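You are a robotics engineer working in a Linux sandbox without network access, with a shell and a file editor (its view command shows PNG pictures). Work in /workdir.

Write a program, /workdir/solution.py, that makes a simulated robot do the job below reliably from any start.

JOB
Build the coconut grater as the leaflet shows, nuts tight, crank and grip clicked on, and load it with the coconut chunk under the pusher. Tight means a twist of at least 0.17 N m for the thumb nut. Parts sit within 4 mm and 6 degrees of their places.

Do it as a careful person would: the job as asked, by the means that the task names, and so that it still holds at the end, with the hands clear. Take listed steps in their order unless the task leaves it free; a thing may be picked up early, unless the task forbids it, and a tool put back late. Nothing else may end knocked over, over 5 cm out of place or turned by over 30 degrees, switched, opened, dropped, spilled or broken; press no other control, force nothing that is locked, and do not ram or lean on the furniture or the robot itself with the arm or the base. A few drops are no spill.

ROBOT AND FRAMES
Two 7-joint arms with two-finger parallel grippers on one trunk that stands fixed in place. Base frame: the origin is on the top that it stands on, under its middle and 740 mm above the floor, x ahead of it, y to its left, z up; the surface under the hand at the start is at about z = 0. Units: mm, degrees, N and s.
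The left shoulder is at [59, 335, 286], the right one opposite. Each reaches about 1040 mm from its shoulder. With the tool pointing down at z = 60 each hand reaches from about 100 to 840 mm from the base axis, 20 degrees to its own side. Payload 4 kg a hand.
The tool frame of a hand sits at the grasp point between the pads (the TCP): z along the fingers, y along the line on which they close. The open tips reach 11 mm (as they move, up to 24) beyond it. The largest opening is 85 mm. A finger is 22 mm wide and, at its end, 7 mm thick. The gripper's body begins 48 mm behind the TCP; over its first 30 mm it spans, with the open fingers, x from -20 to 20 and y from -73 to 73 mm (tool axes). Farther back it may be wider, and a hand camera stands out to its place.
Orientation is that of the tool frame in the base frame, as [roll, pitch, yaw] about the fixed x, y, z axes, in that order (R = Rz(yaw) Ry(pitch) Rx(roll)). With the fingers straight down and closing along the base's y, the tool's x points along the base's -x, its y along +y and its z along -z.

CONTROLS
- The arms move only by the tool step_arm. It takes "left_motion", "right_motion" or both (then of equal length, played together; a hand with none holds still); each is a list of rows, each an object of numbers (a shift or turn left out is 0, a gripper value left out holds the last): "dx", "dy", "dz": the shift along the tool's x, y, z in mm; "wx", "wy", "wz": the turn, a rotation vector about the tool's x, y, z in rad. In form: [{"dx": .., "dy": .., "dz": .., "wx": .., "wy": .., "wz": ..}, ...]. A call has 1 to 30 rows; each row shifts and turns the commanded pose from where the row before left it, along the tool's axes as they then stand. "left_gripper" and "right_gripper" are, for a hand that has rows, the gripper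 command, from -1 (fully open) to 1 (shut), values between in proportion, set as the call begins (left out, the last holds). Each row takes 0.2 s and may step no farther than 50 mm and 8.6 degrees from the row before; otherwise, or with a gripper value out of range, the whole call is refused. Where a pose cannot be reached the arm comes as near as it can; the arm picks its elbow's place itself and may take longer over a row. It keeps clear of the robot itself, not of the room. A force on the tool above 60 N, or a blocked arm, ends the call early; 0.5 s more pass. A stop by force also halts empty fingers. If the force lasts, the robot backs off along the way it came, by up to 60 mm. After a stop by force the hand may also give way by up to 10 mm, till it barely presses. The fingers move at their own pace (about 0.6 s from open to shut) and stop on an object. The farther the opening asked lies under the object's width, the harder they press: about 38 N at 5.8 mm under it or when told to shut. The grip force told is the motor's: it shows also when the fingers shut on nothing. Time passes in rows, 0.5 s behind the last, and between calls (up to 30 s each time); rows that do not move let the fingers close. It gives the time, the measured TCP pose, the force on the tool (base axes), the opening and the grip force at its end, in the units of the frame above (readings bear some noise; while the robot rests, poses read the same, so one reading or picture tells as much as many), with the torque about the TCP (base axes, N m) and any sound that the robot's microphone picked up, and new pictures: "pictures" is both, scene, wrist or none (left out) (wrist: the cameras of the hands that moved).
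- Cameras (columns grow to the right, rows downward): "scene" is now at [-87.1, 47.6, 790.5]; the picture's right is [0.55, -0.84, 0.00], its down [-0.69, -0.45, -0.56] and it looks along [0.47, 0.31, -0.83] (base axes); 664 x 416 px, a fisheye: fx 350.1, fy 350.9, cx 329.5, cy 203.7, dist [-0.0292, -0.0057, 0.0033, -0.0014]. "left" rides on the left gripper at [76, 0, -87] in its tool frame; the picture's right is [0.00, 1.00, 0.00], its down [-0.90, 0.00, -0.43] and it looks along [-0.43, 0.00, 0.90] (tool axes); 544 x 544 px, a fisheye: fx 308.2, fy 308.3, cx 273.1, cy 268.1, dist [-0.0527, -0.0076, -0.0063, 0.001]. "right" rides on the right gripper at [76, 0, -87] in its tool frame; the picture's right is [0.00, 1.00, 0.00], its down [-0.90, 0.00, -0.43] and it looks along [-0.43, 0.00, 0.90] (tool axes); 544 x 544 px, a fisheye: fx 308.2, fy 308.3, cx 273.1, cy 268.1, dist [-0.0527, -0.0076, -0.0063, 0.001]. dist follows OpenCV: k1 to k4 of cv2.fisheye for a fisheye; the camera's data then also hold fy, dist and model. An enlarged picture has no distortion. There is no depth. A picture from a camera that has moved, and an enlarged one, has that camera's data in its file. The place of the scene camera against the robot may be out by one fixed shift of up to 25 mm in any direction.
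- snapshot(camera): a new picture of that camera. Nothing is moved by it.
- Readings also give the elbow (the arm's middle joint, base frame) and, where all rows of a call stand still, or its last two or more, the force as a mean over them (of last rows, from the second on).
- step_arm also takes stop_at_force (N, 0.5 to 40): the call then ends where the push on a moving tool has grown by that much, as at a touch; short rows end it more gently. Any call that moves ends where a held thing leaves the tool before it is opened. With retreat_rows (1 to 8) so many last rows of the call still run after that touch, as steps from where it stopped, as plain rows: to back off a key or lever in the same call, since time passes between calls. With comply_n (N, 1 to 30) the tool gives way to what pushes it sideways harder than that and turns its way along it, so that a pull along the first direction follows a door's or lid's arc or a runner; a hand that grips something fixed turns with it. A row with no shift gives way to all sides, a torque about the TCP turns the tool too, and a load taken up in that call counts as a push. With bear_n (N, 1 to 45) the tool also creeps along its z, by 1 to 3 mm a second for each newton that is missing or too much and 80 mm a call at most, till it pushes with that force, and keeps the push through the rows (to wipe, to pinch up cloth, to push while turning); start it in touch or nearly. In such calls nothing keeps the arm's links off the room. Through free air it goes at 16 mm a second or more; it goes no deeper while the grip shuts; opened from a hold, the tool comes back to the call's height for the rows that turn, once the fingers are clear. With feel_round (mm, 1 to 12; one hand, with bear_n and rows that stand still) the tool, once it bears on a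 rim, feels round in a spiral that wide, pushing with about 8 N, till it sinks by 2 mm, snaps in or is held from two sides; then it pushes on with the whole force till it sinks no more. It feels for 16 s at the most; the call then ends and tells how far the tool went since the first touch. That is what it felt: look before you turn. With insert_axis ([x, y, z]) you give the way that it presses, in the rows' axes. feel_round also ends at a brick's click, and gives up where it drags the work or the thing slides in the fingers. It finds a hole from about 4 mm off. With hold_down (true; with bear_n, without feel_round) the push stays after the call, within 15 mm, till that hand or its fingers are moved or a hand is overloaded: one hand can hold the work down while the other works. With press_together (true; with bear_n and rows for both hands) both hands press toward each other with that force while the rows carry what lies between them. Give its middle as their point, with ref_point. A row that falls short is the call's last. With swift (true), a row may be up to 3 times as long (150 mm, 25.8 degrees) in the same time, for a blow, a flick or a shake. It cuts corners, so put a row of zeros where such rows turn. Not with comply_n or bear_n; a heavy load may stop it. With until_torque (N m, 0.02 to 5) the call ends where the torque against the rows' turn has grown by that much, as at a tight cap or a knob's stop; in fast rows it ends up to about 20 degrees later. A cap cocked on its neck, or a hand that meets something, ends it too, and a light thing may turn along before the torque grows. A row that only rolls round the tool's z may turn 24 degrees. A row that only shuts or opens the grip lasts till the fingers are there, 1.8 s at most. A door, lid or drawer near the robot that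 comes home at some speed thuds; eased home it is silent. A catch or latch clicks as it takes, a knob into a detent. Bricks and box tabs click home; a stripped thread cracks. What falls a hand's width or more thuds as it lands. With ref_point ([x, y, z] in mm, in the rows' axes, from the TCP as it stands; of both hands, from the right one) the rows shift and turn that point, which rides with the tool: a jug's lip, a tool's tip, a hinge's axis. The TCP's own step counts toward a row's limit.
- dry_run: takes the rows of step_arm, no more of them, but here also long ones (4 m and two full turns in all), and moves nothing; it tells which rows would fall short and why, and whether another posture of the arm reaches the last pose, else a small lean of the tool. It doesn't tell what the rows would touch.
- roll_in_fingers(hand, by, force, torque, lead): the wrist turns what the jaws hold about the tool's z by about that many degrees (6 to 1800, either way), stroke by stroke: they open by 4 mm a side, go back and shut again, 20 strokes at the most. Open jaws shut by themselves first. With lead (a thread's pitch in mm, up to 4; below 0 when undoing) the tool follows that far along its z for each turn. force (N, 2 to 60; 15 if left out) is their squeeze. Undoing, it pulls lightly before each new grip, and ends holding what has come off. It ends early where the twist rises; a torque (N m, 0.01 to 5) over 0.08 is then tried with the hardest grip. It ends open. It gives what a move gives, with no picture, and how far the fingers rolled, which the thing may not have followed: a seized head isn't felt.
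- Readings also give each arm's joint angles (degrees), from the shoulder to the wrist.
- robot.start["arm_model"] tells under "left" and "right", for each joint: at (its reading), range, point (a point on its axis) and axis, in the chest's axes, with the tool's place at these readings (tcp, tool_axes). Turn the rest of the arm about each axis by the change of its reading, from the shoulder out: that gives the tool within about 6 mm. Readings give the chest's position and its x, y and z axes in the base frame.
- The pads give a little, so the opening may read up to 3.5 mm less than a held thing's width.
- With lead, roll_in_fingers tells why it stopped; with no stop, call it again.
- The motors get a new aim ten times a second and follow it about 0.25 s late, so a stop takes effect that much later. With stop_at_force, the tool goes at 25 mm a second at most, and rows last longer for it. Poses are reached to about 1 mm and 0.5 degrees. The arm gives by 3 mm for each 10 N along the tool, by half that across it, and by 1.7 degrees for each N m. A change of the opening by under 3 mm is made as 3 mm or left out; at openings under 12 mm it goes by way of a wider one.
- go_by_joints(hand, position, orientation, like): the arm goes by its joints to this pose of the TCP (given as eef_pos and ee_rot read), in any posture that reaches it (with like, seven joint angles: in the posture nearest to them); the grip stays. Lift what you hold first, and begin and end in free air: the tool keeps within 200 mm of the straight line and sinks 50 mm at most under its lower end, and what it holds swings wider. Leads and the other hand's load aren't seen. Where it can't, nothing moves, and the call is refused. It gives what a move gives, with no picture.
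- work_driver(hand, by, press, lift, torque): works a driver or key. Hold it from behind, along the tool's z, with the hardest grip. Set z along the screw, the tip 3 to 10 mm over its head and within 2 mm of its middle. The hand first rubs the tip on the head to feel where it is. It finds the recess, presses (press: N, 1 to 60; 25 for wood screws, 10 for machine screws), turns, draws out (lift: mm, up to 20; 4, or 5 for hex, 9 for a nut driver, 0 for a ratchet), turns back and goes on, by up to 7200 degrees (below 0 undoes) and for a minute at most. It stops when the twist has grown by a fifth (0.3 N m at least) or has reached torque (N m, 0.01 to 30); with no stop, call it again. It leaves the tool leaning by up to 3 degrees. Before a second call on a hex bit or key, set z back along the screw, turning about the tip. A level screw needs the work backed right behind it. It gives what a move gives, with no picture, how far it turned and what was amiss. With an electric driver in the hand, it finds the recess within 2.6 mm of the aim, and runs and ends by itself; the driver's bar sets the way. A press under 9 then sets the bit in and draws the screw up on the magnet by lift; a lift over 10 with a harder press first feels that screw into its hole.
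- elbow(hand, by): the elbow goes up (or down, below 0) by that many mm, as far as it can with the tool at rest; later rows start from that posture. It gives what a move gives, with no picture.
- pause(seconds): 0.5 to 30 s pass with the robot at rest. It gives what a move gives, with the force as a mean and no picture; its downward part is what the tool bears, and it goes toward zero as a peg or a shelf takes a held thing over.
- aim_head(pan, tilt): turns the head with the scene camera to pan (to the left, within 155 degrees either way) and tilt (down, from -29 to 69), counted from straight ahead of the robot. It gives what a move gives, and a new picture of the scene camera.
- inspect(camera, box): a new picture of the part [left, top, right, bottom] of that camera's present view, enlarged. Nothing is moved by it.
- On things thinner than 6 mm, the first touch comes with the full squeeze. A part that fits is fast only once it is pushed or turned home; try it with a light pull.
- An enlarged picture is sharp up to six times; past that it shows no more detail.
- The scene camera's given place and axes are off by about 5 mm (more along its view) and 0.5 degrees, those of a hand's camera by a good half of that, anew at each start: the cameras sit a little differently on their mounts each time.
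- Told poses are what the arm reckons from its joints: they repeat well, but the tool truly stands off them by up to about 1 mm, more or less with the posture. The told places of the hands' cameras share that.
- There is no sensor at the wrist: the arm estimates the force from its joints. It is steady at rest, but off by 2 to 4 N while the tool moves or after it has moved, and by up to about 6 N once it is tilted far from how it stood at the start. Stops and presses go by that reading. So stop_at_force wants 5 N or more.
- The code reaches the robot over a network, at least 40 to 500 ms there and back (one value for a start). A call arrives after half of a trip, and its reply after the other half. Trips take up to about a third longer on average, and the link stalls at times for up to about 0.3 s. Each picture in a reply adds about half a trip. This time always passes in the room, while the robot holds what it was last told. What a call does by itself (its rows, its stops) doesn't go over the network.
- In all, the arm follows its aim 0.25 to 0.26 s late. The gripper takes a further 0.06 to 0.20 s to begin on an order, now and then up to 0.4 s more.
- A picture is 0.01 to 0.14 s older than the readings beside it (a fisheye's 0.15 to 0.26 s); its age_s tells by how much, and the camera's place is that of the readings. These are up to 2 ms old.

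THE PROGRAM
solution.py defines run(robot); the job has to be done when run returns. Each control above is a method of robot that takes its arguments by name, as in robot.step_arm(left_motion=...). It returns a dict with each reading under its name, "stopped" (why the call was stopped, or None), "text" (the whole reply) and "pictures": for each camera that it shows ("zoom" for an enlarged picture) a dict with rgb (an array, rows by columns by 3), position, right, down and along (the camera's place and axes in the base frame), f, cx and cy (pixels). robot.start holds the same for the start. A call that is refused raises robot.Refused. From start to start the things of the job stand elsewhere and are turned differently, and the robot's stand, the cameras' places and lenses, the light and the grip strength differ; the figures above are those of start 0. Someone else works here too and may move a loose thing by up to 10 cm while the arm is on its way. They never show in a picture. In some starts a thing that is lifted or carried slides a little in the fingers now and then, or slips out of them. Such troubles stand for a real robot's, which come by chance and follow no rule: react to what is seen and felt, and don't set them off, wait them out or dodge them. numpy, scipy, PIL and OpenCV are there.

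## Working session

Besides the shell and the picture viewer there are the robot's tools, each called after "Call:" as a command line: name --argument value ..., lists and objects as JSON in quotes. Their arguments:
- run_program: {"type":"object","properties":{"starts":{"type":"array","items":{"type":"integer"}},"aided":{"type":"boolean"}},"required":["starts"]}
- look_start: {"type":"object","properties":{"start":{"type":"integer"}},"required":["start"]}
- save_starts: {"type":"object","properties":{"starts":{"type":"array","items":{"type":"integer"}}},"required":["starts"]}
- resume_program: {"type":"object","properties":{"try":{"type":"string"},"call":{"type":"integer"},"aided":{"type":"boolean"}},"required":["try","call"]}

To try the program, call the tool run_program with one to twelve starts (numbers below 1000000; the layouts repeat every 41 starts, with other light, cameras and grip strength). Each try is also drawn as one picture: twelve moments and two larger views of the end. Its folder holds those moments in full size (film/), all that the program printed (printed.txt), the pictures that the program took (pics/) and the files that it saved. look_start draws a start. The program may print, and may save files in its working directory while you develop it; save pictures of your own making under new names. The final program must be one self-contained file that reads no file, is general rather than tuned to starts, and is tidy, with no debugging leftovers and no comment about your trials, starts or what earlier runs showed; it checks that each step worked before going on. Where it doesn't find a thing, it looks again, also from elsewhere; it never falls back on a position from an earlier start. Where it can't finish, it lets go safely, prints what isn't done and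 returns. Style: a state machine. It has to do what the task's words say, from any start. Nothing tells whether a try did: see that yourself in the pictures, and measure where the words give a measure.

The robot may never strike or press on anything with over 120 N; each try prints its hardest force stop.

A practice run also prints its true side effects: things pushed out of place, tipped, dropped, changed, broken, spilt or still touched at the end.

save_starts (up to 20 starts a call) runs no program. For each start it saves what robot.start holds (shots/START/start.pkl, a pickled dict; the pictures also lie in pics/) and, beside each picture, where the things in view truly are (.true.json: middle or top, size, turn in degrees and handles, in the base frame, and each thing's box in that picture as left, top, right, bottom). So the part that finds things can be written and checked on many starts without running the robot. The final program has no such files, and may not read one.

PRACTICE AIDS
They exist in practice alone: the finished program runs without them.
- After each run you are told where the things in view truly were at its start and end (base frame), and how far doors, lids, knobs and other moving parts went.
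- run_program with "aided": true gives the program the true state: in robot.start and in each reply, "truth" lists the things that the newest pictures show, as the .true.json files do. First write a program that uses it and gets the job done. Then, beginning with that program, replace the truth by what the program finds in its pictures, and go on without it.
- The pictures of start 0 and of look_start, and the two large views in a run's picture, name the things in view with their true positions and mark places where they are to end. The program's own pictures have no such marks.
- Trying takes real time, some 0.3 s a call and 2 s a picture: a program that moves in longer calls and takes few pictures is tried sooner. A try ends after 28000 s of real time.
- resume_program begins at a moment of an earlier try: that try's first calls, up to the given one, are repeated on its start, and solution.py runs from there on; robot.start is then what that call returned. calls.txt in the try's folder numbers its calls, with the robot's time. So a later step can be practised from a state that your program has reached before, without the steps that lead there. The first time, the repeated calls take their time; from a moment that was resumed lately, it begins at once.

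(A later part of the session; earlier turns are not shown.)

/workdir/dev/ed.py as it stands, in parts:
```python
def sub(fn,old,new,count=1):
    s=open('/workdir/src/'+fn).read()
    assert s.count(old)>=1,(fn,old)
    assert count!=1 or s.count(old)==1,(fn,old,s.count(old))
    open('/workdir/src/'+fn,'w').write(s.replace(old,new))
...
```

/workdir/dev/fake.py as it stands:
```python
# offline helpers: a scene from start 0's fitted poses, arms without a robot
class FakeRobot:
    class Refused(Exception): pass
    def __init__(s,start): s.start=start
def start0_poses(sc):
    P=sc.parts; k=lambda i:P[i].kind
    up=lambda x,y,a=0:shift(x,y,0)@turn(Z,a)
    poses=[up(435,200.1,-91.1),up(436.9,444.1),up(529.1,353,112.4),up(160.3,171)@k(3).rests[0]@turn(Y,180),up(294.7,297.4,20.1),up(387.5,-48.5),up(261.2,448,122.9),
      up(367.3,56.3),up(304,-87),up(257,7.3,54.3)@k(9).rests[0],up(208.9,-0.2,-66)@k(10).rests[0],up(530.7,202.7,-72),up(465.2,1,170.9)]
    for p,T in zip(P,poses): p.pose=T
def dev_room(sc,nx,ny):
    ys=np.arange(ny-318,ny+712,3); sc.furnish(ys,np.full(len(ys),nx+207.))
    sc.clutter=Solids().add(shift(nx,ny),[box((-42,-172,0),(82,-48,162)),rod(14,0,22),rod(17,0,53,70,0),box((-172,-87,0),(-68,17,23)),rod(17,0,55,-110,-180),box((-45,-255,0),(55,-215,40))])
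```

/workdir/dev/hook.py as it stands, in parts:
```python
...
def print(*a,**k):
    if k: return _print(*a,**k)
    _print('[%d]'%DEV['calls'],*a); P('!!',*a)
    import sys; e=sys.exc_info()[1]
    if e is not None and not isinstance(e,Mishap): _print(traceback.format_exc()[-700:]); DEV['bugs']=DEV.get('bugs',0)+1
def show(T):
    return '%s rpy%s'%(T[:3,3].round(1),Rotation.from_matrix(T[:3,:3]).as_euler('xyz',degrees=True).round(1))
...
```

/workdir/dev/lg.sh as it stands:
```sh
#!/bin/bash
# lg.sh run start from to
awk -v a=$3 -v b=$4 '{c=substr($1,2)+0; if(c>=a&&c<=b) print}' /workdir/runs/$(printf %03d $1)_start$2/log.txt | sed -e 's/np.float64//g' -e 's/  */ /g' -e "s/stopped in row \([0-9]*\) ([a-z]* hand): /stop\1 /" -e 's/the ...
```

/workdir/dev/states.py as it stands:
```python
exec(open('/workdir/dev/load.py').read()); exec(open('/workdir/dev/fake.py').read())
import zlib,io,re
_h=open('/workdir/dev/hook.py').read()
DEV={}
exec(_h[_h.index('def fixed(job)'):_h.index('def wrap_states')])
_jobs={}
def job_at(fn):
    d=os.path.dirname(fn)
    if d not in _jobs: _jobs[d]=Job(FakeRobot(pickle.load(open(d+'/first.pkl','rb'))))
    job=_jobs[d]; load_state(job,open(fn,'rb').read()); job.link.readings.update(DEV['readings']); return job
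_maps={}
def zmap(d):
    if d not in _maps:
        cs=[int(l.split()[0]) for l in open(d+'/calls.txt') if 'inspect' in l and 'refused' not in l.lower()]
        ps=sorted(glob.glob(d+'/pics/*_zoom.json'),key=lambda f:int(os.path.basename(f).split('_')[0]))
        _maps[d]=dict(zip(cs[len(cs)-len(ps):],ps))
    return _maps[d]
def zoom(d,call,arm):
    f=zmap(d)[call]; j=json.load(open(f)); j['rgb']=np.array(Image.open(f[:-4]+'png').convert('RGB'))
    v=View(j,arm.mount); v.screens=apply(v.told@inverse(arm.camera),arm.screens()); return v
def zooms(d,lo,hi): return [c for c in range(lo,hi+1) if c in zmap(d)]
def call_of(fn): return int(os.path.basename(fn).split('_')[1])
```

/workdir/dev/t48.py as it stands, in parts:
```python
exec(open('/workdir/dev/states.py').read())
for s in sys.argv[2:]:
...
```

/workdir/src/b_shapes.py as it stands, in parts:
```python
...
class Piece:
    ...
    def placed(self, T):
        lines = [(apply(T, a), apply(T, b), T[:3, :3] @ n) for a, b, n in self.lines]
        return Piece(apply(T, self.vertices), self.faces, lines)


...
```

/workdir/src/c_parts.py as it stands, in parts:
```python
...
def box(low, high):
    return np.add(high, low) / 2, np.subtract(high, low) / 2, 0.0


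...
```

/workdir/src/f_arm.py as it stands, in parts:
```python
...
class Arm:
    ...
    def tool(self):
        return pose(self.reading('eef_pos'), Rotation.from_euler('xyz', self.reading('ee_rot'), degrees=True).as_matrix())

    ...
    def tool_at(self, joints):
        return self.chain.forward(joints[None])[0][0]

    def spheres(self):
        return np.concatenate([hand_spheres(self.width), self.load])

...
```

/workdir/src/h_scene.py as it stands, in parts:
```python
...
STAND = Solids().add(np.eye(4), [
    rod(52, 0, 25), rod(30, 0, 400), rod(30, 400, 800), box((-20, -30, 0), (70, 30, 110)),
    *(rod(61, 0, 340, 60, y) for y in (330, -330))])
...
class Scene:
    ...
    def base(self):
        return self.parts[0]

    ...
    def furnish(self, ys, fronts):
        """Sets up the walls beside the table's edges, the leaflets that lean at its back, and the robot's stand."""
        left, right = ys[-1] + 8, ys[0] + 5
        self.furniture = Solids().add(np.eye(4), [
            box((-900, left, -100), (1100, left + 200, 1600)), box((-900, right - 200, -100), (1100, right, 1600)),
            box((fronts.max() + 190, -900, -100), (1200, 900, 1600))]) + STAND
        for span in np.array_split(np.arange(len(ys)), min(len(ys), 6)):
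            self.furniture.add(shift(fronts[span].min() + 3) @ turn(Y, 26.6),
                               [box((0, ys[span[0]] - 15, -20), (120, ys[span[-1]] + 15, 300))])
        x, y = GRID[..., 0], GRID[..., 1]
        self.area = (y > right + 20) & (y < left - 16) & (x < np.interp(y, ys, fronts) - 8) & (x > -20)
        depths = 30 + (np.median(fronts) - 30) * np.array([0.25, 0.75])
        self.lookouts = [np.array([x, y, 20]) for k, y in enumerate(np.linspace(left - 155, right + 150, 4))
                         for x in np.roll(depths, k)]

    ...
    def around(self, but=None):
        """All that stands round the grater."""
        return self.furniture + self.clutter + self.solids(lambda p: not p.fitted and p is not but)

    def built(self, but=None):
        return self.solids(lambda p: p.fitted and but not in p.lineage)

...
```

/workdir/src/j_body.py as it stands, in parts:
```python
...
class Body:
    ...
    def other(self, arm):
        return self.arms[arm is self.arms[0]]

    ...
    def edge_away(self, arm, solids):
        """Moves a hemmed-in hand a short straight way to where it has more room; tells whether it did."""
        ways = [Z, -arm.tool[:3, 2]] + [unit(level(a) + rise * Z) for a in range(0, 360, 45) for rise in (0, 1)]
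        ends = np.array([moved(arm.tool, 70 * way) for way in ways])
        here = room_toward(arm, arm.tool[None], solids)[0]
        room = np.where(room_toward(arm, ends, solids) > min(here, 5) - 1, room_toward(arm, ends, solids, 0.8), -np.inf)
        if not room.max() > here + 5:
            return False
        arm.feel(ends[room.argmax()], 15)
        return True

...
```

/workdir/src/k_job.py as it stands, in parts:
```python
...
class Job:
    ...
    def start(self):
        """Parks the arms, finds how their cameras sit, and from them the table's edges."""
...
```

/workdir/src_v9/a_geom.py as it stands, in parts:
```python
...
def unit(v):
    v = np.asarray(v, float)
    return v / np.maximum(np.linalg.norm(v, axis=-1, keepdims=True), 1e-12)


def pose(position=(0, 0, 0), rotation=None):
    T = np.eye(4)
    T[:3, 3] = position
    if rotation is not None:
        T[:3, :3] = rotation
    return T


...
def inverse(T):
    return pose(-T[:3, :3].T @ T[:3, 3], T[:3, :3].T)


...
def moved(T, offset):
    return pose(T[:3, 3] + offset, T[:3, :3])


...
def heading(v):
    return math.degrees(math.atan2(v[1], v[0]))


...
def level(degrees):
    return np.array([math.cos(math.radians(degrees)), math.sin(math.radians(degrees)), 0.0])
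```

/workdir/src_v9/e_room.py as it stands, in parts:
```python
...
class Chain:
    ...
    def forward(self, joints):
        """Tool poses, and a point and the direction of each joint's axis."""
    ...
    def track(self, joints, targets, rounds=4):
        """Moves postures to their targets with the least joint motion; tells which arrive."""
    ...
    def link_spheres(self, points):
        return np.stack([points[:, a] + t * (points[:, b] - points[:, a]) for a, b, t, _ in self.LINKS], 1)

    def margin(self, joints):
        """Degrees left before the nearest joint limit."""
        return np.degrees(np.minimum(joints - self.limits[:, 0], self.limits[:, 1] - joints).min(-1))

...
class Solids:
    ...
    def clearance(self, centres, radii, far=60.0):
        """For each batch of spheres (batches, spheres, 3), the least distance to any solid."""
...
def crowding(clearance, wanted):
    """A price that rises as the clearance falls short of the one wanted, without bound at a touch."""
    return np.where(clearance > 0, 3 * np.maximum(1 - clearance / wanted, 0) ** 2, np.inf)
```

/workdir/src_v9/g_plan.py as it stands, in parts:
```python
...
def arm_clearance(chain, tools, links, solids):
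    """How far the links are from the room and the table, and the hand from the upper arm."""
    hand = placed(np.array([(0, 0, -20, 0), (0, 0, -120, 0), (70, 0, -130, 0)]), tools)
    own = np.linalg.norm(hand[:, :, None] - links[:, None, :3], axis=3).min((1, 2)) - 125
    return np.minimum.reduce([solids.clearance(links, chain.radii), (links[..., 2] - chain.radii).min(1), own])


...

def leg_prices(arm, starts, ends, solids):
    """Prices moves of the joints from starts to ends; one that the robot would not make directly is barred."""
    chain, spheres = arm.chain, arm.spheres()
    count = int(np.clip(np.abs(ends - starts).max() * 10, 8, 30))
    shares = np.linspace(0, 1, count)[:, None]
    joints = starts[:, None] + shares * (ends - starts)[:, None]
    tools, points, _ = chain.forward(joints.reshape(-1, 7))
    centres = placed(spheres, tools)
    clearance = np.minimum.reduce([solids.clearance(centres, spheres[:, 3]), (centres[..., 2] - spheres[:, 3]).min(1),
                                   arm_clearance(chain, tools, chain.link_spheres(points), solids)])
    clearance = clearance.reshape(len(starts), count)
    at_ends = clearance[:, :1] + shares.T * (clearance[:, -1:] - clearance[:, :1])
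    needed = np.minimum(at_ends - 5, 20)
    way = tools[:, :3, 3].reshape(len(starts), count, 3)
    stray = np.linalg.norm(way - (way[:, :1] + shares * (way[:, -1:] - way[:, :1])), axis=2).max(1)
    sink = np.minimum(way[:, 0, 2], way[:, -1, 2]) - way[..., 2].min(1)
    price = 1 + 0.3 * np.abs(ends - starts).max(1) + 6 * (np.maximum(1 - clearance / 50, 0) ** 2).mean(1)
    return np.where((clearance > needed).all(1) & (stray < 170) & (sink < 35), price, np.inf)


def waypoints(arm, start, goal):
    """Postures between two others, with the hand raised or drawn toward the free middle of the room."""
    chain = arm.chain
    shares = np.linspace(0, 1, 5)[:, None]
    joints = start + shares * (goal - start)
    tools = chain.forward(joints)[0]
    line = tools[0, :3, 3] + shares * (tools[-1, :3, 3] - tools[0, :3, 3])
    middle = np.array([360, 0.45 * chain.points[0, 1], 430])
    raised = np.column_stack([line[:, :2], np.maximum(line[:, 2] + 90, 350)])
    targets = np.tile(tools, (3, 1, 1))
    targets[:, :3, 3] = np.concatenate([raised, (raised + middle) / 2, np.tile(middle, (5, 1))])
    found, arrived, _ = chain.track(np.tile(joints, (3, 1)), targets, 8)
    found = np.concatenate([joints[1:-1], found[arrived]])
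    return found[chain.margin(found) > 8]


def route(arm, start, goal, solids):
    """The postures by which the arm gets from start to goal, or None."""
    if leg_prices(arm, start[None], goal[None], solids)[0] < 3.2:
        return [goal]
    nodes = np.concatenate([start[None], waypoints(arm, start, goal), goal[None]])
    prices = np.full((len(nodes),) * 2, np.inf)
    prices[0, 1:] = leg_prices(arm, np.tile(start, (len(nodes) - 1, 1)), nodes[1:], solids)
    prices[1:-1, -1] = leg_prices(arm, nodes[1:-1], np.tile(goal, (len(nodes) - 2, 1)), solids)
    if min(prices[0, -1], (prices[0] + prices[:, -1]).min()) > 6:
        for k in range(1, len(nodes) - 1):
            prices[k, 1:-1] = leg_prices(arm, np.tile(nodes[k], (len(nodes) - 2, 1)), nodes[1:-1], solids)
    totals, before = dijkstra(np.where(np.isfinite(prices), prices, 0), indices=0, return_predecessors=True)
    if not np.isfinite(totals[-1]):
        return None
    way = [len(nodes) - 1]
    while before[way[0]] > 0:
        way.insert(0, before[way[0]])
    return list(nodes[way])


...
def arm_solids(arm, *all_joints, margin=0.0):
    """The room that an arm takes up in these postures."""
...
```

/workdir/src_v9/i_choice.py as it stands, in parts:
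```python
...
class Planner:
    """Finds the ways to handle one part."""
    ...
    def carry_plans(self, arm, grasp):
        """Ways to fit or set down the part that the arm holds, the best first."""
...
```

```bash
cd /workdir; cat > dev/t50.py <<'EOF'
exec(open('/workdir/dev/states.py').read())
np.set_printoptions(precision=0,suppress=True,linewidth=200)
for c in (542,):
  job=job_at('runs/048_start1/state_%04d_CARRY.pkl'%c)
  arm,part=job.arm,job.part; other=job.body.other(arm); sc=job.scene
  print(show(sc.base.pose) if 0 else sc.base.pose[:3,3], heading(sc.base.pose[:3,0]))
  plans=Planner(job.scene,part,job.arms).carry_plans(arm, replace(job.plan.grasp, tool=inverse(part.held), fitting=True))
  solids=job.scene.around()+job.scene.built()+arm_solids(other,other.joints)
  for pl in plans[:2]:
    qs=np.linspace(arm.joints,pl.first,14); T,p,_=arm.chain.forward(qs); sp=arm.spheres()
    print(T[-1,:3,3],T[-1,:3,2]*100)
    print('arm',arm_clearance(arm.chain,T,arm.chain.link_spheres(p),solids)); 
    for n,s in (('furn',sc.furniture),('clut',sc.clutter),('loose',sc.solids(lambda p:not p.fitted)),('built',sc.built())): print(n,s.clearance(placed(sp,T),sp[:,3]))
    W=waypoints(arm,arm.joints,pl.first); print(arm.chain.forward(W)[0][:,:3,3].T)
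    print(leg_prices(arm,W,np.tile(pl.first,(len(W),1)),solids))
EOF
OMP_NUM_THREADS=1 python3 dev/t50.py
```

```text
[415.  62.  -0.] -166.142941416485
[271.  49. 165.] [ 29.  -6. -95.]
arm [60. 60. 60. 60. 60. 60. 60. 60. 60. 60. 60. 60. 60. 60.]
furn [60. 60. 60. 60. 60. 60. 60. 60. 60. 60. 60. 60. 60. 60.]
clut [60. 60. 60. 60. 60. 60. 60. 60. 60. 60. 60. 60. 60. 60.]
loose [60. 60. 60. 60. 60. 60. 60. 60. 60. 60. 60. 60. 60. 60.]
built [ 60.  48.  33.  26.  23.  16.  -3. -10. -17. -18.  -9.  -4.   1.  19.]
[[425. 384. 333. 456. 410. 364. 317. 271. 408. 385. 362. 339. 316. 360. 360. 360. 360. 360.]
 [168. 120.  79. 219. 177. 134.  92.  49. 184. 163. 141. 120.  99. 149. 149. 149. 149. 149.]
 [198. 186. 176. 350. 350. 350. 350. 350. 390. 390. 390. 390. 390. 430. 430. 430. 430. 430.]]
[inf inf inf inf inf inf inf inf inf inf inf inf inf inf inf inf inf inf]
[271.  49. 165.] [ 29.  -6. -95.]
arm [60. 60. 60. 60. 60. 60. 60. 60. 60. 60. 60. 60. 60. 60.]
furn [60. 60. 60. 60. 60. 60. 60. 60. 60. 60. 60. 60. 60. 60.]
clut [60. 60. 60. 60. 60. 60. 60. 60. 60. 60. 60. 60. 60. 60.]
loose [60. 60. 60. 60. 60. 60. 60. 60. 60. 60. 60. 60. 60. 60.]
built [ 60.  47.  31.  23.  18.  15.  -1. -14. -19. -21.  -9.  -3.   0.  19.]
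[[424. 384. 333. 456. 410. 364. 317. 271. 408. 385. 362. 339. 316. 360. 360. 360. 360. 360.]
 [173. 126.  83. 219. 177. 134.  92.  49. 184. 163. 141. 120.  99. 149. 149. 149. 149. 149.]
 [195. 182. 173. 350. 350. 350. 350. 350. 390. 390. 390. 390. 390. 430. 430. 430. 430. 430.]]
[inf inf inf inf inf inf inf inf inf inf inf inf inf inf inf inf inf inf]
```

```bash
cd /workdir; dev/lg.sh 48 16 396 520 150 | grep -v " go " | head -90; tail -5 runs/048_start16/printed.txt
```

```text
[396 858s] VERIFY thumb nut 
[397 858s] locate group 0.48 d[-0. -0.3 0. ] r[ 0.5 0. -1.5] #130
[397 858s] locate group 0.76 d[-0.1 0.6 -0.1] r[-0.7 -0.8 -1.9] #131
[397 858s] locate nut 0.94 d[0.2 0.5 0.8] r[-0.6 0.4 -0. ] err[-0.5 -0. -1.1] y159.0 t0 #132
[397 858s] CHOOSE 
[397 858s] APPROACH thumb nut 
[398 861s] GRASP thumb nut left 1.6 [0.0, -0.0, -1.0]
[400 862s] locate nut 0.98 d[0.4 1. 0.1] r[0. 0. 0.] err[ 0.4 -0.4 -0.2] y128.0 t0 #133
[402 864s] locate nut 0.97 d[0. 0.3 0.1] r[0. 0. 0.] err[ 0.4 -0.1 -0.1] y128.0 t0 #134
[403 867s] step left 9 {'t_force': 10} [224.7, 57.0, 33.2] F [1.2, 0.7, 1.5] w 37.2 0.0 
[404 869s] step left 3 {'gripper': 1.0} [224.3, 56.8, 33.9] F [1.3, 1.0, 1.1] w 24.3 28.4 
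[404 869s] LIFT thumb nut 
[406 873s] step left 9 {} [224.7, 57.1, 191.9] F [1.3, -1.1, -0.2] w 0.0 22.1 ['heard: thud', 'stop6 the held thing left the tool; the commanded pose 
[406 873s] !! lift: the left arm did not get through
[406 873s] RECOVER thumb nut 
[408 876s] step left 4 {'t_force': 25} [224.8, 56.9, 209.7] F [2.6, 0.0, -1.0] w 38.1 0.1 
[408 876s] CHOOSE 
[408 876s] SEARCH 
[411 878s] blob [ 262. -166.] 1479 nut 0.32 #135
[412 878s] blob [182. 145.] 99 nut 1.08 #136
[412 878s] CHOOSE 
[412 878s] APPROACH pusher 
[413 894s] GRASP pusher left 7.5 [-0.19, 0.18, -0.97]
[415 895s] locate pusher 0.81 d[-0.3 0.2 0.2] r[0. 0. 0.3] #137
[417 898s] locate pusher 0.84 d[ 0.2 -0.2 0.2] r[ 0. 0. -0.1] #138
[418 900s] step left 9 {'t_force': 10} [255.5, 190.4, 57.4] F [2.7, -0.5, 0.3] w 45.9 0.0 
[419 902s] step left 3 {'gripper': 1.0} [255.5, 190.3, 57.6] F [2.3, -0.5, 0.1] w 32.1 29.2 
[419 902s] LIFT pusher 
[421 906s] CARRY pusher 
[422 906s] locate pusher 0.86 d[-1.4 1.2 -0.1] r[ 1. 0.6 -0.3] #139
[424 912s] SET_DOWN pusher left 6.8 [-0.17, 0.16, -0.97]
[425 912s] locate pusher 0.85 d[ 0.9 -0.6 -0.3] r[-0.4 -0.4 0.2] #140
[427 917s] step left 8 {'t_force': 7} [390.0, 463.4, 61.5] F [1.0, -0.1, -0.7] w 32.1 28.9 ['stop8 force
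[432 923s] locate pusher 0.85 d[-1.2 -2.3 0.3] r[0. 0. 0.5] #141
[432 923s] CHOOSE 
[432 923s] APPROACH crank grip 
[433 939s] GRASP crank grip left 9.1 [-0.34, 0.03, -0.94]
[435 940s] locate grip 0.90 d[ 0.2 0.4 -0.2] r[0. 0. 0.] #142
[437 942s] locate grip 0.86 d[-0.2 0.1 0.2] r[ 0. 0. -0.] #143
[438 945s] step left 9 {'t_force': 10} [234.0, 291.7, 28.5] F [1.8, 2.2, 1.1] w 34.8 0.1 
[439 947s] step left 3 {'gripper': 1.0} [234.0, 291.7, 28.6] F [2.0, 1.9, 1.3] w 21.3 28.8 
[439 947s] LIFT crank grip 
[441 952s] CARRY crank grip 
[442 952s] locate grip 0.86 d[-0.6 0.2 0.1] r[-0.1 0.2 0.3] #144
[443 960s] SET_DOWN crank grip left 7.8 [-0.34, 0.0, -0.94]
[444 960s] locate grip 0.87 d[0.1 0.3 0. ] r[-0.1 0.3 0. ] #145
[446 965s] step left 8 {'t_force': 7} [278.2, 0.6, 28.5] F [0.8, 0.0, 4.6] w 21.3 28.1 
[451 972s] locate grip 0.91 d[-1.2 -4. -0.3] r[ 0. -0. -1.3] #146
[451 972s] CHOOSE 
[451 972s] APPROACH coconut chunk 
[453 984s] GRASP coconut chunk left 8.5 [-0.26, -0.04, -0.97]
[455 986s] locate chunk 0.95 d[ 0.1 0.4 -0.1] r[ 0. 0. -0.2] #147
[457 988s] locate chunk 0.98 d[-0.3 -0.1 -0. ] r[0. 0. 0.5] #148
[458 991s] step left 10 {'t_force': 10} [295.3, 302.9, 42.2] F [1.2, 1.4, 2.1] w 38.4 0.0 
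[459 992s] step left 3 {'gripper': 0.51} [295.3, 303.0, 42.2] F [1.4, 1.2, 2.1] w 24.0 11.3 
[459 992s] LIFT coconut chunk 
[461 997s] CARRY coconut chunk 
[462 997s] locate chunk 0.83 d[-0.6 -0.5 0.1] r[-0.2 0.8 -0.1] #149
[465 1007s] SET_DOWN coconut chunk left 8.4 [-0.17, -0.17, -0.97]
[466 1007s] locate chunk 0.87 d[ 0.2 -0.3 0.4] r[ 0.2 -0.3 -0. ] #150
[468 1012s] step left 8 {'t_force': 7} [84.7, -141.5, 42.1] F [1.0, 0.7, 4.8] w 24.0 11.1 
[473 1018s] locate chunk 0.94 d[ 1.7 -1.5 -0.1] r[ 0. 0. -0.1] #151
[473 1018s] CHOOSE 
[473 1018s] FINISH coconut chunk 
[475 1030s] !! Not done: thumb nut, crank, crank grip, coconut chunk, pusher
[475 1030s] end; cpu 238 s
[476 1030s] audit: no base
[138] insert: the left arm did not get through
[150] insert: the lock pin stopped 48 mm short of its seat
[406] lift: the left arm did not get through
[475] Not done: thumb nut, crank, crank grip, coconut chunk, pusher
```

```bash
cd /workdir; python3 dev/sheet.py 2 450 'runs/048_start16/R135*' 'runs/048_start16/R136*' 'runs/048_start16/film/07*' 'runs/048_start16/film/11*'; cat src/c_parts.py | sed -n 120,265p
```

```text
4
    return np.add(high, low) / 2, np.subtract(high, low) / 2, 0.0


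def rod(radius, bottom, top, x=0.0, y=0.0):
    return np.array([x, y, (bottom + top) / 2]), np.array([radius, radius, (top - bottom) / 2]), radius


def resting(shape, down):
    """The pose, centred on the origin, in which a shape lies on the table with about that side down."""
    planes = ConvexHull(shape.corners).equations
    plane = planes[(planes[:, :3] @ unit(down)).argmax()]
    T = shift(0, 0, -plane[3]) @ swing(plane[:3], -Z)
    return moved(T, -apply(T, shape.middle) * (1, 1, 0))


@dataclass(eq=False)
class Kind:
    """A kind of part: its looks, its solids, how it may be held and how it lies on the table.

    paints: (colour, from which z on). downs: the sides that it can lie on, the usual ones first.
    par: the share of its edges that a good picture shows. twin: a turn that looks the same
    from above, and the directions from which it does not. tip: a ball round a slender end that leads the way.
    """
    label: str
    paints: list
    par: float
    shape: Shape
    solids: list
    symmetries: list
    grasps: list
    downs: list
    usual: int = 1
    turned: bool = False
    twin: tuple = None
    tip: tuple = None
    delicate: bool = False

    def __post_init__(self):
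        self.rests = [resting(self.shape, down) for down in self.downs]


def make_kinds():
    both = (1, -1)
    leans = (0, 15, -15, 30, -30, 45, -45)
    ends = [(s, 0, 0.9) for s in both]
    return {
        'base': Kind(
            'base', [('green', 0)], 0.7,
            Shape([replace(block((-95, -60, 0), (95, 60, 16), 3.8), lines=[]), tube(14.6, 21.5, 16, 46, 4).placed(shift(40)),
                   tube(29.1, 31.8, 16, 20, 32).placed(shift(-33)),
                   *(mark((40, s * 21.5, 32), s * Y, 3.5) for s in both)]),
            [box((-95, -60, 0), (95, 60, 16)), box((18.5, -21.5, 16), (61.5, 21.5, 46)), rod(32, 16, 20, -33)],
            about_z(1), grasps((40, 0, 46), -Z, X, 43, 26, (0, 15, -15)), [-Z]),
        'bowl': Kind(
            'catch bowl', [('white', 0)], 0.6,
            Shape([lathe([(0, 0), (26.4, 0), (26.4, 5), (33, 10), (39, 20), (43.1, 42.7), (40, 42.7),
                          (36, 20.5), (30.5, 11.5), (22.4, 4.8), (0, 4.8)], 40)]),
            [rod(27, 0, 8), rod(39, 8, 22), rod(43.3, 22, 42.5)], about_z(12),
            grasps((39.6, 0, 34.5), turn(Y, 10)[:3, :3] @ -Z, turn(Y, 10)[:3, :3] @ X, 4, 8, leans[:5], spare=18),
            [-Z, Z], turned=True),
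        'post': Kind(
            'post', [('steel', 0)], 0.85,
            Shape([lathe([(0, 0), (12.5, 0), (13.95, 2), (13.95, 85), (9, 85), (9, 99), (7, 101), (0, 101)], 4),
                   *(mark((0, s * 13.95, 16), s * Y, 4) for s in both)]),
            [box((-14, -14, 0), (14, 14, 85)), box((-9, -9, 85), (9, 9, 101))], about_z(2),
            [g for closing in (X, Y) for g in grasps((0, 0, 74), -Z, closing, 28, 10, leans + (60, -60))
             + all_round((0, 0, 50), closing, 28, step=45)],
            [-Z, X, Y], twin=(turn(Z, 90), [(a, b, 1.3) for a in both for b in both])),
        'pin': Kind(
            'lock pin', [('steel', -51), ('brass', 0)], 0.75,
            Shape([block((-8.85, -8.85, 0), (8.85, 8.85, 20)), lathe([(0, 0), (2.75, 0), (2.75, -47.6), (1.3, -51.3), (0, -51.3)], 20)]),
            [box((-9, -9, 0), (9, 9, 20)), rod(3, -51, 0)], about_z(4),
            grasps((0, 0, 13.5), -Y, X, 18, 7, (0, 15, 30, 45), best_tilt=20, side_cost=8)
            + all_round((0, 0, 10), X, 18, 5.5),
            [-Y, Z], tip=((0, 0, -47), 10)),
        'cradle': Kind(
            'drum cradle', [('green', 0)], 0.75,
            Shape([housing(49.5, -1), block((-16.6, -16.6, 0), (16.6, 16.6, 21)),
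                   *(block((-12.1, min(29 * s, 66.1 * s), 42.3), (12.1, max(29 * s, 66.1 * s), 49.3), 0.8) for s in both),
                   *(lathe([(0, 49.3), (3, 49.3), (3, 68.8), (2, 69.8), (0, 69.8)], 16).placed(shift(0, s * 56)) for s in both)]),
            [box((-28, -32, 18), (28, 32, 49.5)), box((-17, -17, 0), (17, 17, 18)), box((-12, -66, 42), (12, 66, 49.5)),
             *(rod(3, 49, 70, 0, s * 56) for s in both)], about_z(1),
            grasps((0, 0, 49.5), -Z, X, 56, 34.5, spare=16) + grasps((0, 0, 49.5), -Z, X, 56, 36, (15, -15, 28, -28), spare=16)
            + all_round((0, 0, 26), X, 56, 9, 45) + all_round((0, 0, 9), Y, 33, 6, 45)
            + [g for s in both for g in all_round((0, 42 * s, 46), X, 24, 5, 45, 1)]
            + [replace(g, fitting=False) for s in both for angle in (45, 90, 135)
               for g in grasps((0, 56 * s, 60), -Z, level(angle), 6, 7, (0, 30, -30, 45, -45), cost=4)],
            [-Z, X, -X, (0, 0.65, -0.76), (0, -0.65, -0.76), (0.6, 0, 0.8), (-0.6, 0, 0.8)],
            twin=(turn(Z, 180), [(s, 0, 1.5) for s in both])),
        'drum': Kind(
            'grater drum', [('steel', 0)], 0.85,
            Shape([lathe([(0, 0), (25.1, 0), (25.1, 53.1), (6, 53.1), (6, 65.3), (10.6, 65.3), (10.6, 68.8), (6, 68.8),
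                          (6, 90.2), (4.3, 92.5), (0, 92.5)])]),
            [rod(25, 0, 53), rod(10.6, 65, 69), rod(6, 53, 92.5)], about_z(24),
            shaft_grasps() + all_round((0, 0, 36), X, 50, step=45), [-Z, X], turned=True),
        'hood': Kind(
            'feed hood', [('green', 0)], 0.72,
            Shape([housing(0, 1), tube(17.2, 20.7, 24, 77.8, 4),
                   *(block((-12.1, min(29 * s, 66.1 * s), 0.2), (12.1, max(29 * s, 66.1 * s), 7.8), 0.8) for s in both),
                   *(mark((0, s * 56, 7.8), Z, 3.7) for s in both)]),
            [box((-28, -32, 0), (28, 32, 18)), box((-28, -26, 18), (28, 26, 32)), box((-21, -21, 32), (21, 21, 78)),
             box((-12, -66, 0), (12, 66, 8))], about_z(1),
            [g for closing in (X, Y) for g in grasps((0, 0, 62), -Z, closing, 41.5, 12, leans)
             + all_round((0, 0, 52), closing, 41.5, step=45)] + all_round((0, 0, 22), X, 56, 9, 45),
            [-Z, X, -X, Z, (0, 0.84, 0.54), (0, -0.84, 0.54)], twin=(turn(Z, 180), ends)),
        'nut': Kind(
            'thumb nut', [('brass', 0)], 0.88,
            Shape([lathe([(3.3, 0), (8, 0), (8, 12.8), (12.4, 12.8), (12.4, 23.7), (4.3, 23.7), (3.3, 22.7), (3.3, 0)])]),
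            [rod(8, 0, 12.6), rod(12.4, 12.6, 24)], about_z(12),
            grasps((0, 0, 18), -Z, X, 24, 8)[:1] + all_round((0, 0, 18), X, 24, 5)[::2] + all_round((0, 0, 12), Z, 24, 3, 360, 2),
            [-Z, Z, X, (0.95, 0, -0.32)], turned=True),
        'crank': Kind(
            'crank', [('steel', 0)], 0.68,
            Shape([lathe([(0, 12), (6.2, 12), (6.2, 1.3), (7.8, 0), (11.95, 0), (11.95, 17.3), (11.5, 17.7), (0, 17.7)]),
                   seam(12, 14.4), block((9, -7.5, 0), (78, 7.5, 9), 1.1),
                   lathe([(0, 9), (3.5, 9), (3.5, 29.4), (2.5, 31.4), (0, 31.4)], 20).placed(shift(69))]),
            [rod(12, 0, 17.7), box((9, -7.5, 0), (78, 7.5, 9)), rod(3.5, 9, 31.5, 69)], about_z(1),
            [g for up in both for g in grasps((0, 0, 21), -up * Y, up * X, 24, 10, (0, 15, 30), best_tilt=15, side_cost=1.5)]
            + all_round((30, 0, 4.5), Z, 9, 5) + all_round((30, 0, 4.5), Y, 15, 3, 45),
            [(0.06, -1, 0), (0.06, 1, 0), -Z, (-0.2, 0, 1)], usual=2),
        'grip': Kind(
            'crank grip', [('wood', 0)], 0.8,
            Shape([lathe([(0, 20), (4.3, 20), (4.3, 1.5), (5.9, 0), (10.1, 0), (10.6, 0.5), (10.6, 25.7), (12.1, 36.2),
                          (9.5, 43.8), (8.3, 45.1), (0, 45.1)]), seam(10.65, 25.7)]),
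            [rod(11, 0, 28), rod(12, 28, 45)], about_z(24),
            grasps((0, 0, 14.5), -Y, X, 21, 8.5, (15, 30, 45), best_tilt=30, side_cost=1.5) + all_round((0, 0, 16), X, 21, 6)
            + all_round((0, 0, 22.5), Z, 45, 4, 360, 2),
            [(0, -1, -0.04), -Z, Z], turned=True),
        'chunk': Kind(
            'coconut chunk', [('white', 0), ('brown', 20.7)], 0.88,
            Shape([block((-11.9, -11.9, 0), (11.9, 11.9, 20.8), 2), block((-11.9, -11.9, 20.8), (11.9, 11.9, 23.6), 1.2)]),
            [box((-12, -12, 0), (12, 12, 24))], about_z(4),
            grasps((0, 0, 23.6), -Z, X, 24, 6.5, leans)[::2] + all_round((0, 0, 12), X, 24, 5)[::2]
            + all_round((0, 0, 12), Z, 24, 5, 360, 1),
            [-Z, X, Z], delicate=True),
        'pusher': Kind(
            'pusher', [('wood', 0)], 0.82,
            Shape([block((-16, -16, 0), (16, 16, 39.8)),
                   lathe([(0, 39.8), (8, 39.8), (8, 51), (14, 54), (14, 64), (8, 69), (0, 69)])]),
            [box((-16, -16, 0), (16, 16, 40)), rod(14, 40, 69)], about_z(4),
            grasps((0, 0, 40), -Z, X, 32, 7.5, leans)[::2] + all_round((0, 0, 24), X, 32)[::2]
            + all_round((0, 0, 34.5), Z, 69, 5, 360, 2),
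            [-Z, X, Z]),
    }
```

View /workdir/pics/a.jpg

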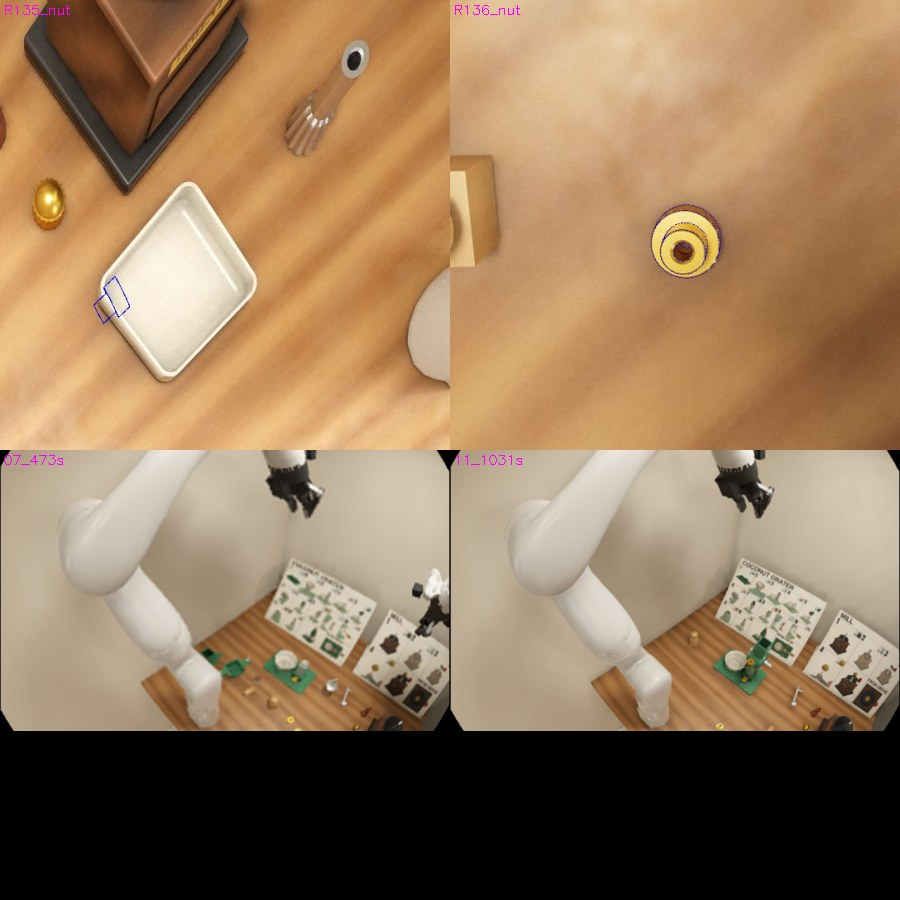

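```bash
cd /workdir; cp -r src src_v10
cat > /tmp/ed1.py <<'EOF'
exec(open('/workdir/dev/ed.py').read())
sub('g_plan.py','''def leg_prices(arm, starts, ends, solids):
    """Prices moves of the joints from starts to ends; one that the robot would not make directly is barred."""
    chain, spheres = arm.chain, arm.spheres()
    count = int(np.clip(np.abs(ends - starts).max() * 10, 8, 30))
    shares = np.linspace(0, 1, count)[:, None]
    joints = starts[:, None] + shares * (ends - starts)[:, None]
    tools, points, _ = chain.forward(joints.reshape(-1, 7))
    centres = placed(spheres, tools)
    clearance = np.minimum.reduce([solids.clearance(centres, spheres[:, 3]), (centres[..., 2] - spheres[:, 3]).min(1),
                                   arm_clearance(chain, tools, chain.link_spheres(points), solids)])
    clearance = clearance.reshape(len(starts), count)
''','''def room_in(arm, joints, solids):
    """The room that the arm, its hand and its load have in each of the postures, and the tool's poses there."""
    chain, spheres = arm.chain, arm.spheres()
    tools, points, _ = chain.forward(joints)
    centres = placed(spheres, tools)
    return np.minimum.reduce([solids.clearance(centres, spheres[:, 3]), (centres[..., 2] - spheres[:, 3]).min(1),
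                              arm_clearance(chain, tools, chain.link_spheres(points), solids)]), tools


def leg_prices(arm, starts, ends, solids):
    """Prices moves of the joints from starts to ends; one that the robot would not make directly is barred."""
    count = int(np.clip(np.abs(ends - starts).max() * 10, 8, 30))
    shares = np.linspace(0, 1, count)[:, None]
    clearance, tools = room_in(arm, (starts[:, None] + shares * (ends - starts)[:, None]).reshape(-1, 7), solids)
    clearance = clearance.reshape(len(starts), count)
''')
sub('g_plan.py','''def waypoints(arm, start, goal):
    """Postures between two others, with the hand raised or drawn toward the free middle of the room."""
''','''def steps_off(tool, length):
    """Poses a short straight way off the tool's: up, back along the fingers, and all round."""
    ways = [Z, -tool[:3, 2]] + [unit(level(angle) + rise * Z) for angle in range(0, 360, 45) for rise in (0, 1)]
    return np.array([moved(tool, length * way) for way in ways])


def forecourts(arm, posture, solids):
    """The few postures close to this one that are easiest to get to and have the most room."""
    ends = steps_off(arm.tool_at(posture), 80)
    starts = np.tile(posture, (len(ends), 1))
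    found, arrived, _ = arm.chain.track(starts, ends, 8)
    prices = leg_prices(arm, starts, found, solids) + crowding(room_in(arm, found, solids)[0], 60) - 0.003 * ends[:, 2, 3]
    return found[np.argsort(np.where(arrived, prices, np.inf))[:3]]


def waypoints(arm, start, goal, solids):
    """Free postures between two others: close to them, or with the hand raised or drawn toward the middle of the room."""
''')
sub('g_plan.py','''    found = np.concatenate([joints[1:-1], found[arrived]])
    return found[chain.margin(found) > 8]
''','''    found = np.concatenate([joints[1:-1], found[arrived], forecourts(arm, start, solids), forecourts(arm, goal, solids)])
    return found[(chain.margin(found) > 8) & (room_in(arm, found, solids)[0] > 15)]
''')
sub('g_plan.py','''    nodes = np.concatenate([start[None], waypoints(arm, start, goal), goal[None]])
    prices = np.full((len(nodes),) * 2, np.inf)
    prices[0, 1:] = leg_prices(arm, np.tile(start, (len(nodes) - 1, 1)), nodes[1:], solids)
    prices[1:-1, -1] = leg_prices(arm, nodes[1:-1], np.tile(goal, (len(nodes) - 2, 1)), solids)
''','''    nodes = np.concatenate([start[None], waypoints(arm, start, goal, solids), goal[None]])
    prices = np.full((len(nodes),) * 2, np.inf)
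    prices[0, 1:] = leg_prices(arm, np.tile(start, (len(nodes) - 1, 1)), nodes[1:], solids)
    prices[:-1, -1] = leg_prices(arm, nodes[:-1], np.tile(goal, (len(nodes) - 1, 1)), solids)
''')
sub('j_body.py','''        ways = [Z, -arm.tool[:3, 2]] + [unit(level(a) + rise * Z) for a in range(0, 360, 45) for rise in (0, 1)]
        ends = np.array([moved(arm.tool, 70 * way) for way in ways])
''','''        ends = steps_off(arm.tool, 70)
''')
sub('h_scene.py','''        """Sets up the walls beside the table's edges, the leaflets that lean at its back, and the robot's stand."""
''','''        """Sets up the walls beside the table, the leaflets that lean at its back, the stand, and a bar to winding round it."""
''')
sub('h_scene.py','''            box((fronts.max() + 190, -900, -100), (1200, 900, 1600))]) + STAND
''','''            box((fronts.max() + 190, -900, -100), (1200, 900, 1600)), box((-900, -30, 0), (0, 30, 900))]) + STAND
''')
EOF
python3 /tmp/ed1.py; cat dev/ed.py; cat dev/t17.py; cat dev/layouts.py | head -60; sed -n 1,120p src/c_parts.py
```

```text
def sub(fn,old,new,count=1):
    s=open('/workdir/src/'+fn).read()
    assert s.count(old)>=1,(fn,old)
    assert count!=1 or s.count(old)==1,(fn,old,s.count(old))
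    open('/workdir/src/'+fn,'w').write(s.replace(old,new))
def method(fn,name,new):
    """replace a def (method or function) by new text"""
    import re
    s=open('/workdir/src/'+fn).read()
    ms=list(re.finditer(r'^( *)def %s\('%name,s,re.M)); assert len(ms)==1,(name,len(ms))
    m=ms[0]; ind=len(m.group(1)); lines=s[m.start():].split('\n'); n=1
    while n<len(lines) and (not lines[n].strip() or len(lines[n])-len(lines[n].lstrip())>ind): n+=1
    while not lines[n-1].strip(): n-=1
    open('/workdir/src/'+fn,'w').write(s[:m.start()]+new.strip('\n')+'\n'+'\n'.join(lines[n:]))
exec(open('/workdir/dev/load.py').read()); exec(open('/workdir/dev/fake.py').read()); exec(open('/workdir/dev/layouts.py').read())
def nm(p): return p.kind.label.split()[-1]
for s in map(int,sys.argv[1:]):
    link=Link(FakeRobot(pickle.load(open(f'shots/{s}/start.pkl','rb')))); arms=[Arm(link,'left'),Arm(link,'right')]
    sc,_,_=layout(s)
    for p in sc.parts: p.lost=False
    for a in arms: link.readings[a.side+'_joint angles']=np.degrees(a.rest)
    out=[]; t=time.time()
    b=better_base(sc,arms)
    if b is not None:
        out.append('BASE(%.0f,%.0f:%.0f>%.0f%s)'%(*gap(sc.base.pose,b),building_price(sc,arms,sc.base.pose),building_price(sc,arms,b),' blocked'*int(room_for(np.array([[sc.base.pose,b]]),cover(sc.base.kind.solids[:1],np.eye(4)),sc.around())[0]<2))); sc.move(sc.base,b)
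    def errands():
        due=sc.due
        for p in sc.parts:
            if not p.fitted and p is not due and not p.checked and cornered(sc,p,arms): yield p
        yield due
        yield from blockers(sc,due,arms)
    for n in range(24):
        if sc.due is None: break
        for p in errands():
            pl=Planner(sc,p,arms); plans=pl.fetch_plans()
            if plans: break
        else:
            p=sc.due; out.append('!!%s(%.0f,%s)'%(nm(p),Planner(sc,p,arms).fetch_price(),[round(Planner(sc,p,arms).fittings(a,p.kind.grasps).cheapest().min(),1) for a in arms])); p.pose=p.target; p.fitted=True; continue
        f=plans[0]; p.held=inverse(f.grasp.tool); link.readings[f.arm.side+'_joint angles']=np.degrees(f.last)
        c=Planner(sc,p,arms).carry_plans(f.arm,f.grasp); p.held=None; link.readings[f.arm.side+'_joint angles']=np.degrees(f.arm.rest)
        if not c: out.append('??'+nm(p)); p.pose=p.target; p.fitted=True; continue
        if c[0].spot is None: out.append('%s%.0f'%(f.arm.side[0],f.price)); p.pose=p.target; p.fitted=True
        else: out.append('[%s%s %s%.0f]'%(nm(p),'' if p is sc.due else '*',f.arm.side[0],f.price)); p.pose=c[0].spot; p.moves+=1; p.checked=False
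    print('%2d'%s,' '.join(out),'%.0fs'%(time.time()-t),flush=True)
# offline: scenes from the saved truth
exec(open('/workdir/dev/truth.py').read())
NAMES={'green grater base':[0],'white catch bowl':[1],'square post':[2],'lock pin':[3],'drum cradle':[4],'grater drum':[5],'feed hood':[6],'thumb nut':[7,8],'grater crank':[9],'crank grip':[10],'coconut chunk':[11],'wooden pusher':[12]}
def true_pose(kind,i,t):
    T=turn(Z,t['yaw']-(90 if i==10 else 0))@kind.rests[0]
    c=apply(T,kind.shape.middle); return shift(t['centre'][0]-c[0],t['centre'][1]-c[1],0)@T
def layout(s,things=None):
    sc=Scene(); things=things or start_truth(s); free={k:list(v) for k,v in NAMES.items()}; sc.clutter=Solids(); other=[]
    for t in things:
        if t['name'] in free:
            if free[t['name']]:
                i=free[t['name']].pop(0); sc.parts[i].pose=true_pose(sc.parts[i].kind,i,t)
        elif 'leaflet' not in t['name'] and 'card' not in t['name']: other.append(t)
    off={'brass top nut':(0,0),'rusty cone':(70,0),'scrap tin':(-120,-35)}
    t=next(t for t in other if t['name'] in off); nx,ny=np.array(t['centre'][:2])-off[t['name']]
    dev_room(sc,nx,ny); return sc,other,(nx,ny)
# ----------------------------------------------------------------------------
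# The gripper and the parts of the kit, each in a frame of its own.
# ----------------------------------------------------------------------------

OPEN = 85.0


def tip_reach(width):
    """How far beyond the TCP the finger tips are at this opening."""
    return 24.2 - 57.15 * (1 - math.sqrt(1 - ((width / 2 - 6.35) / 57.15) ** 2))


def pads(width, layers=(0.4, 7.1)):
    """The pads, in slabs between these distances from the opening."""
    tip = tip_reach(width)
    side = [(11, tip - 37.6)] + [(6 + 5 * math.cos(a), tip - 5 + 5 * math.sin(a)) for a in np.linspace(0, np.pi / 2, 6)]
    side += [(-x, z) for x, z in side[::-1]]
    faces = [sign * (width / 2 + np.array(pair)) for sign in (1, -1) for pair in zip(layers, layers[1:])]
    return [loft([[(0, inner, tip - 15)] * len(side), [(x, inner, z) for x, z in side],
                  [(x, outer, z) for x, z in side], [(0, outer, tip - 15)] * len(side)]) for inner, outer in faces]


def linkage(width):
    """Triangles round all of the gripper but its pads: what it hides from its own camera."""
    tip, face = tip_reach(width), width / 2
    pieces = [block((-11.5, -42, -100), (11.5, 42, -48))]
    for sign in (1, -1):
        sections = [(8, face + 7, face + 14, tip - 6), (9, face + 7, face + 14, tip - 37),
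                    (15, face - 1, face + 31, tip - 39), (20, 5, 72, -78)]
        rings = [[(x, sign * a, z), (-x, sign * a, z), (-x, sign * b, z), (x, sign * b, z)] for x, a, b, z in sections]
        pieces.append(loft([[np.mean(rings[0], 0)] * 4, *rings, [np.mean(rings[-1], 0)] * 4]))
    return np.concatenate([p.vertices[p.faces] for p in pieces])


def hand_spheres(width):
    """Spheres (x, y, z, radius) in the tool frame that cover the hand, with a little room to spare."""
    tip, face = tip_reach(width), width / 2
    balls = []
    for s in (1, -1):
        balls += [(x, s * (face + 3.5), tip - back, 3.6) for x in (-7.2, 0, 7.2) for back in (3.8, 12, 22, 33)]
        balls += [(0, s * (face + 7), tip - back, 7.5) for back in (13, 22, 32)]
        knuckle, elbow = np.array([face + 21, tip - 46]), np.array([58 + face * 0.1, -72 - face * 0.35])
        for x in (-6, 6):
            balls.append((x, s * (face + 7), tip - 44, 9))
            balls += [(x, s * y, z, 10.5) for y, z in np.linspace(knuckle, elbow, 4)]
        balls += [(0, s * 22, -68, 22), (0, s * 24, -90, 25), (64, s * 24, -158, 28)]
    balls += [(0, 0, -68, 22), (0, 0, -120, 42), (0, 0, -155, 46), (-38, 0, -105, 26),
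              (88, 0, -104, 25), (55, 0, -116, 16), (64, 0, -158, 28)]
    return np.array(balls)


@dataclass
class Grasp:
    """The tool's pose in a part's frame. A grasp that is not for fitting only serves to set the part down."""
    tool: np.ndarray
    width: float
    opening: float
    cost: float
    fitting: bool = True


def grasps(point, fingers, closing, width, depth, tilts=(0,), spare=14.0, cost=0.0, best_tilt=0.0, side_cost=0.0):
    """Grasps that put a point of the part between the pads, depth mm from their tips.

    The tool is tilted about the closing line, and its camera is on either side, on one of them at an extra cost.
    """
    found = []
    for tilt in tilts:
        z = turn(closing, tilt)[:3, :3] @ fingers
        tip = np.add(point, z * (depth - 6 * abs(math.sin(math.radians(tilt)))))
        for side in (1, -1):
            tool = tool_pose(tip - z * tip_reach(width), z, side * np.cross(closing, z))
            price = cost + (abs(tilt - best_tilt) / 25) ** 1.5 + (side_cost if side > 0 else 0)
            found.append(Grasp(tool, width, min(width + spare, OPEN), price))
    return found


def all_round(point, closing, width, depth=7.0, step=22.5, cost=0.0):
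    """Grasps for setting a part down, from every side round a closing line."""
    first = unit(np.cross(closing, X if abs(closing[0]) < 0.5 else Y))
    return [replace(grasp, fitting=False) for angle in np.arange(0, 360, step)
            for grasp in grasps(point, turn(closing, angle)[:3, :3] @ first, closing, width, depth, cost=cost + 1)]


def shaft_grasps():
    """The drum's shaft, held aslant with a corner of the pads next to the collar."""
    found = []
    for tilt, cost in ((45, 0), (35, 0.6), (55, 0.3), (65, 1.0), (25, 2.0), (75, 2.5), (90, 3.0)):
        z = turn(Y, tilt)[:3, :3] @ -Z
        x = np.cross(Y, z)
        corner = np.array([0, 0, 75.3]) - 6 * x * np.sign(-x[2])
        for side in (1, -1):
            found.append(Grasp(tool_pose(corner + z * (5 - tip_reach(12)), z, side * x), 12, 32, cost))
    return found


def about_z(count):
    return [turn(Z, 360 * k / count) for k in range(count)]


def half_circle(radius, z, side):
    t = np.linspace(0, np.pi, 17)
    return np.stack([radius * np.cos(t), z + side * radius * np.sin(t)], 1)


def housing(z, side):
    """The half pipe of the cradle or the hood, with its notched end wall."""
    notch = ([(7, z + side * 6.5 * k / 4) for k in range(4)] + [(7 - 14 * k / 8, z + side * 6.5) for k in range(9)]
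             + [(-7, z + side * 6.5 * k / 4) for k in (3, 2, 1, 0)])
    rings = [[(-28, *inner), (22, *inner), (22, *edge), (28, *edge), (28, *outer), (-28, *outer)]
             for inner, edge, outer in zip(half_circle(25.7, z, side), notch, half_circle(32, z, side))]
    return loft([[(25, 29, z)] * 6, *rings, [(25, -29, z)] * 6])


def tube(inner, outer, bottom, top, sides):
    return lathe([(inner, bottom), (outer, bottom), (outer, top), (inner, top), (inner, bottom)], sides)


def box(low, high):
    return np.add(high, low) / 2, np.subtract(high, low) / 2, 0.0
```

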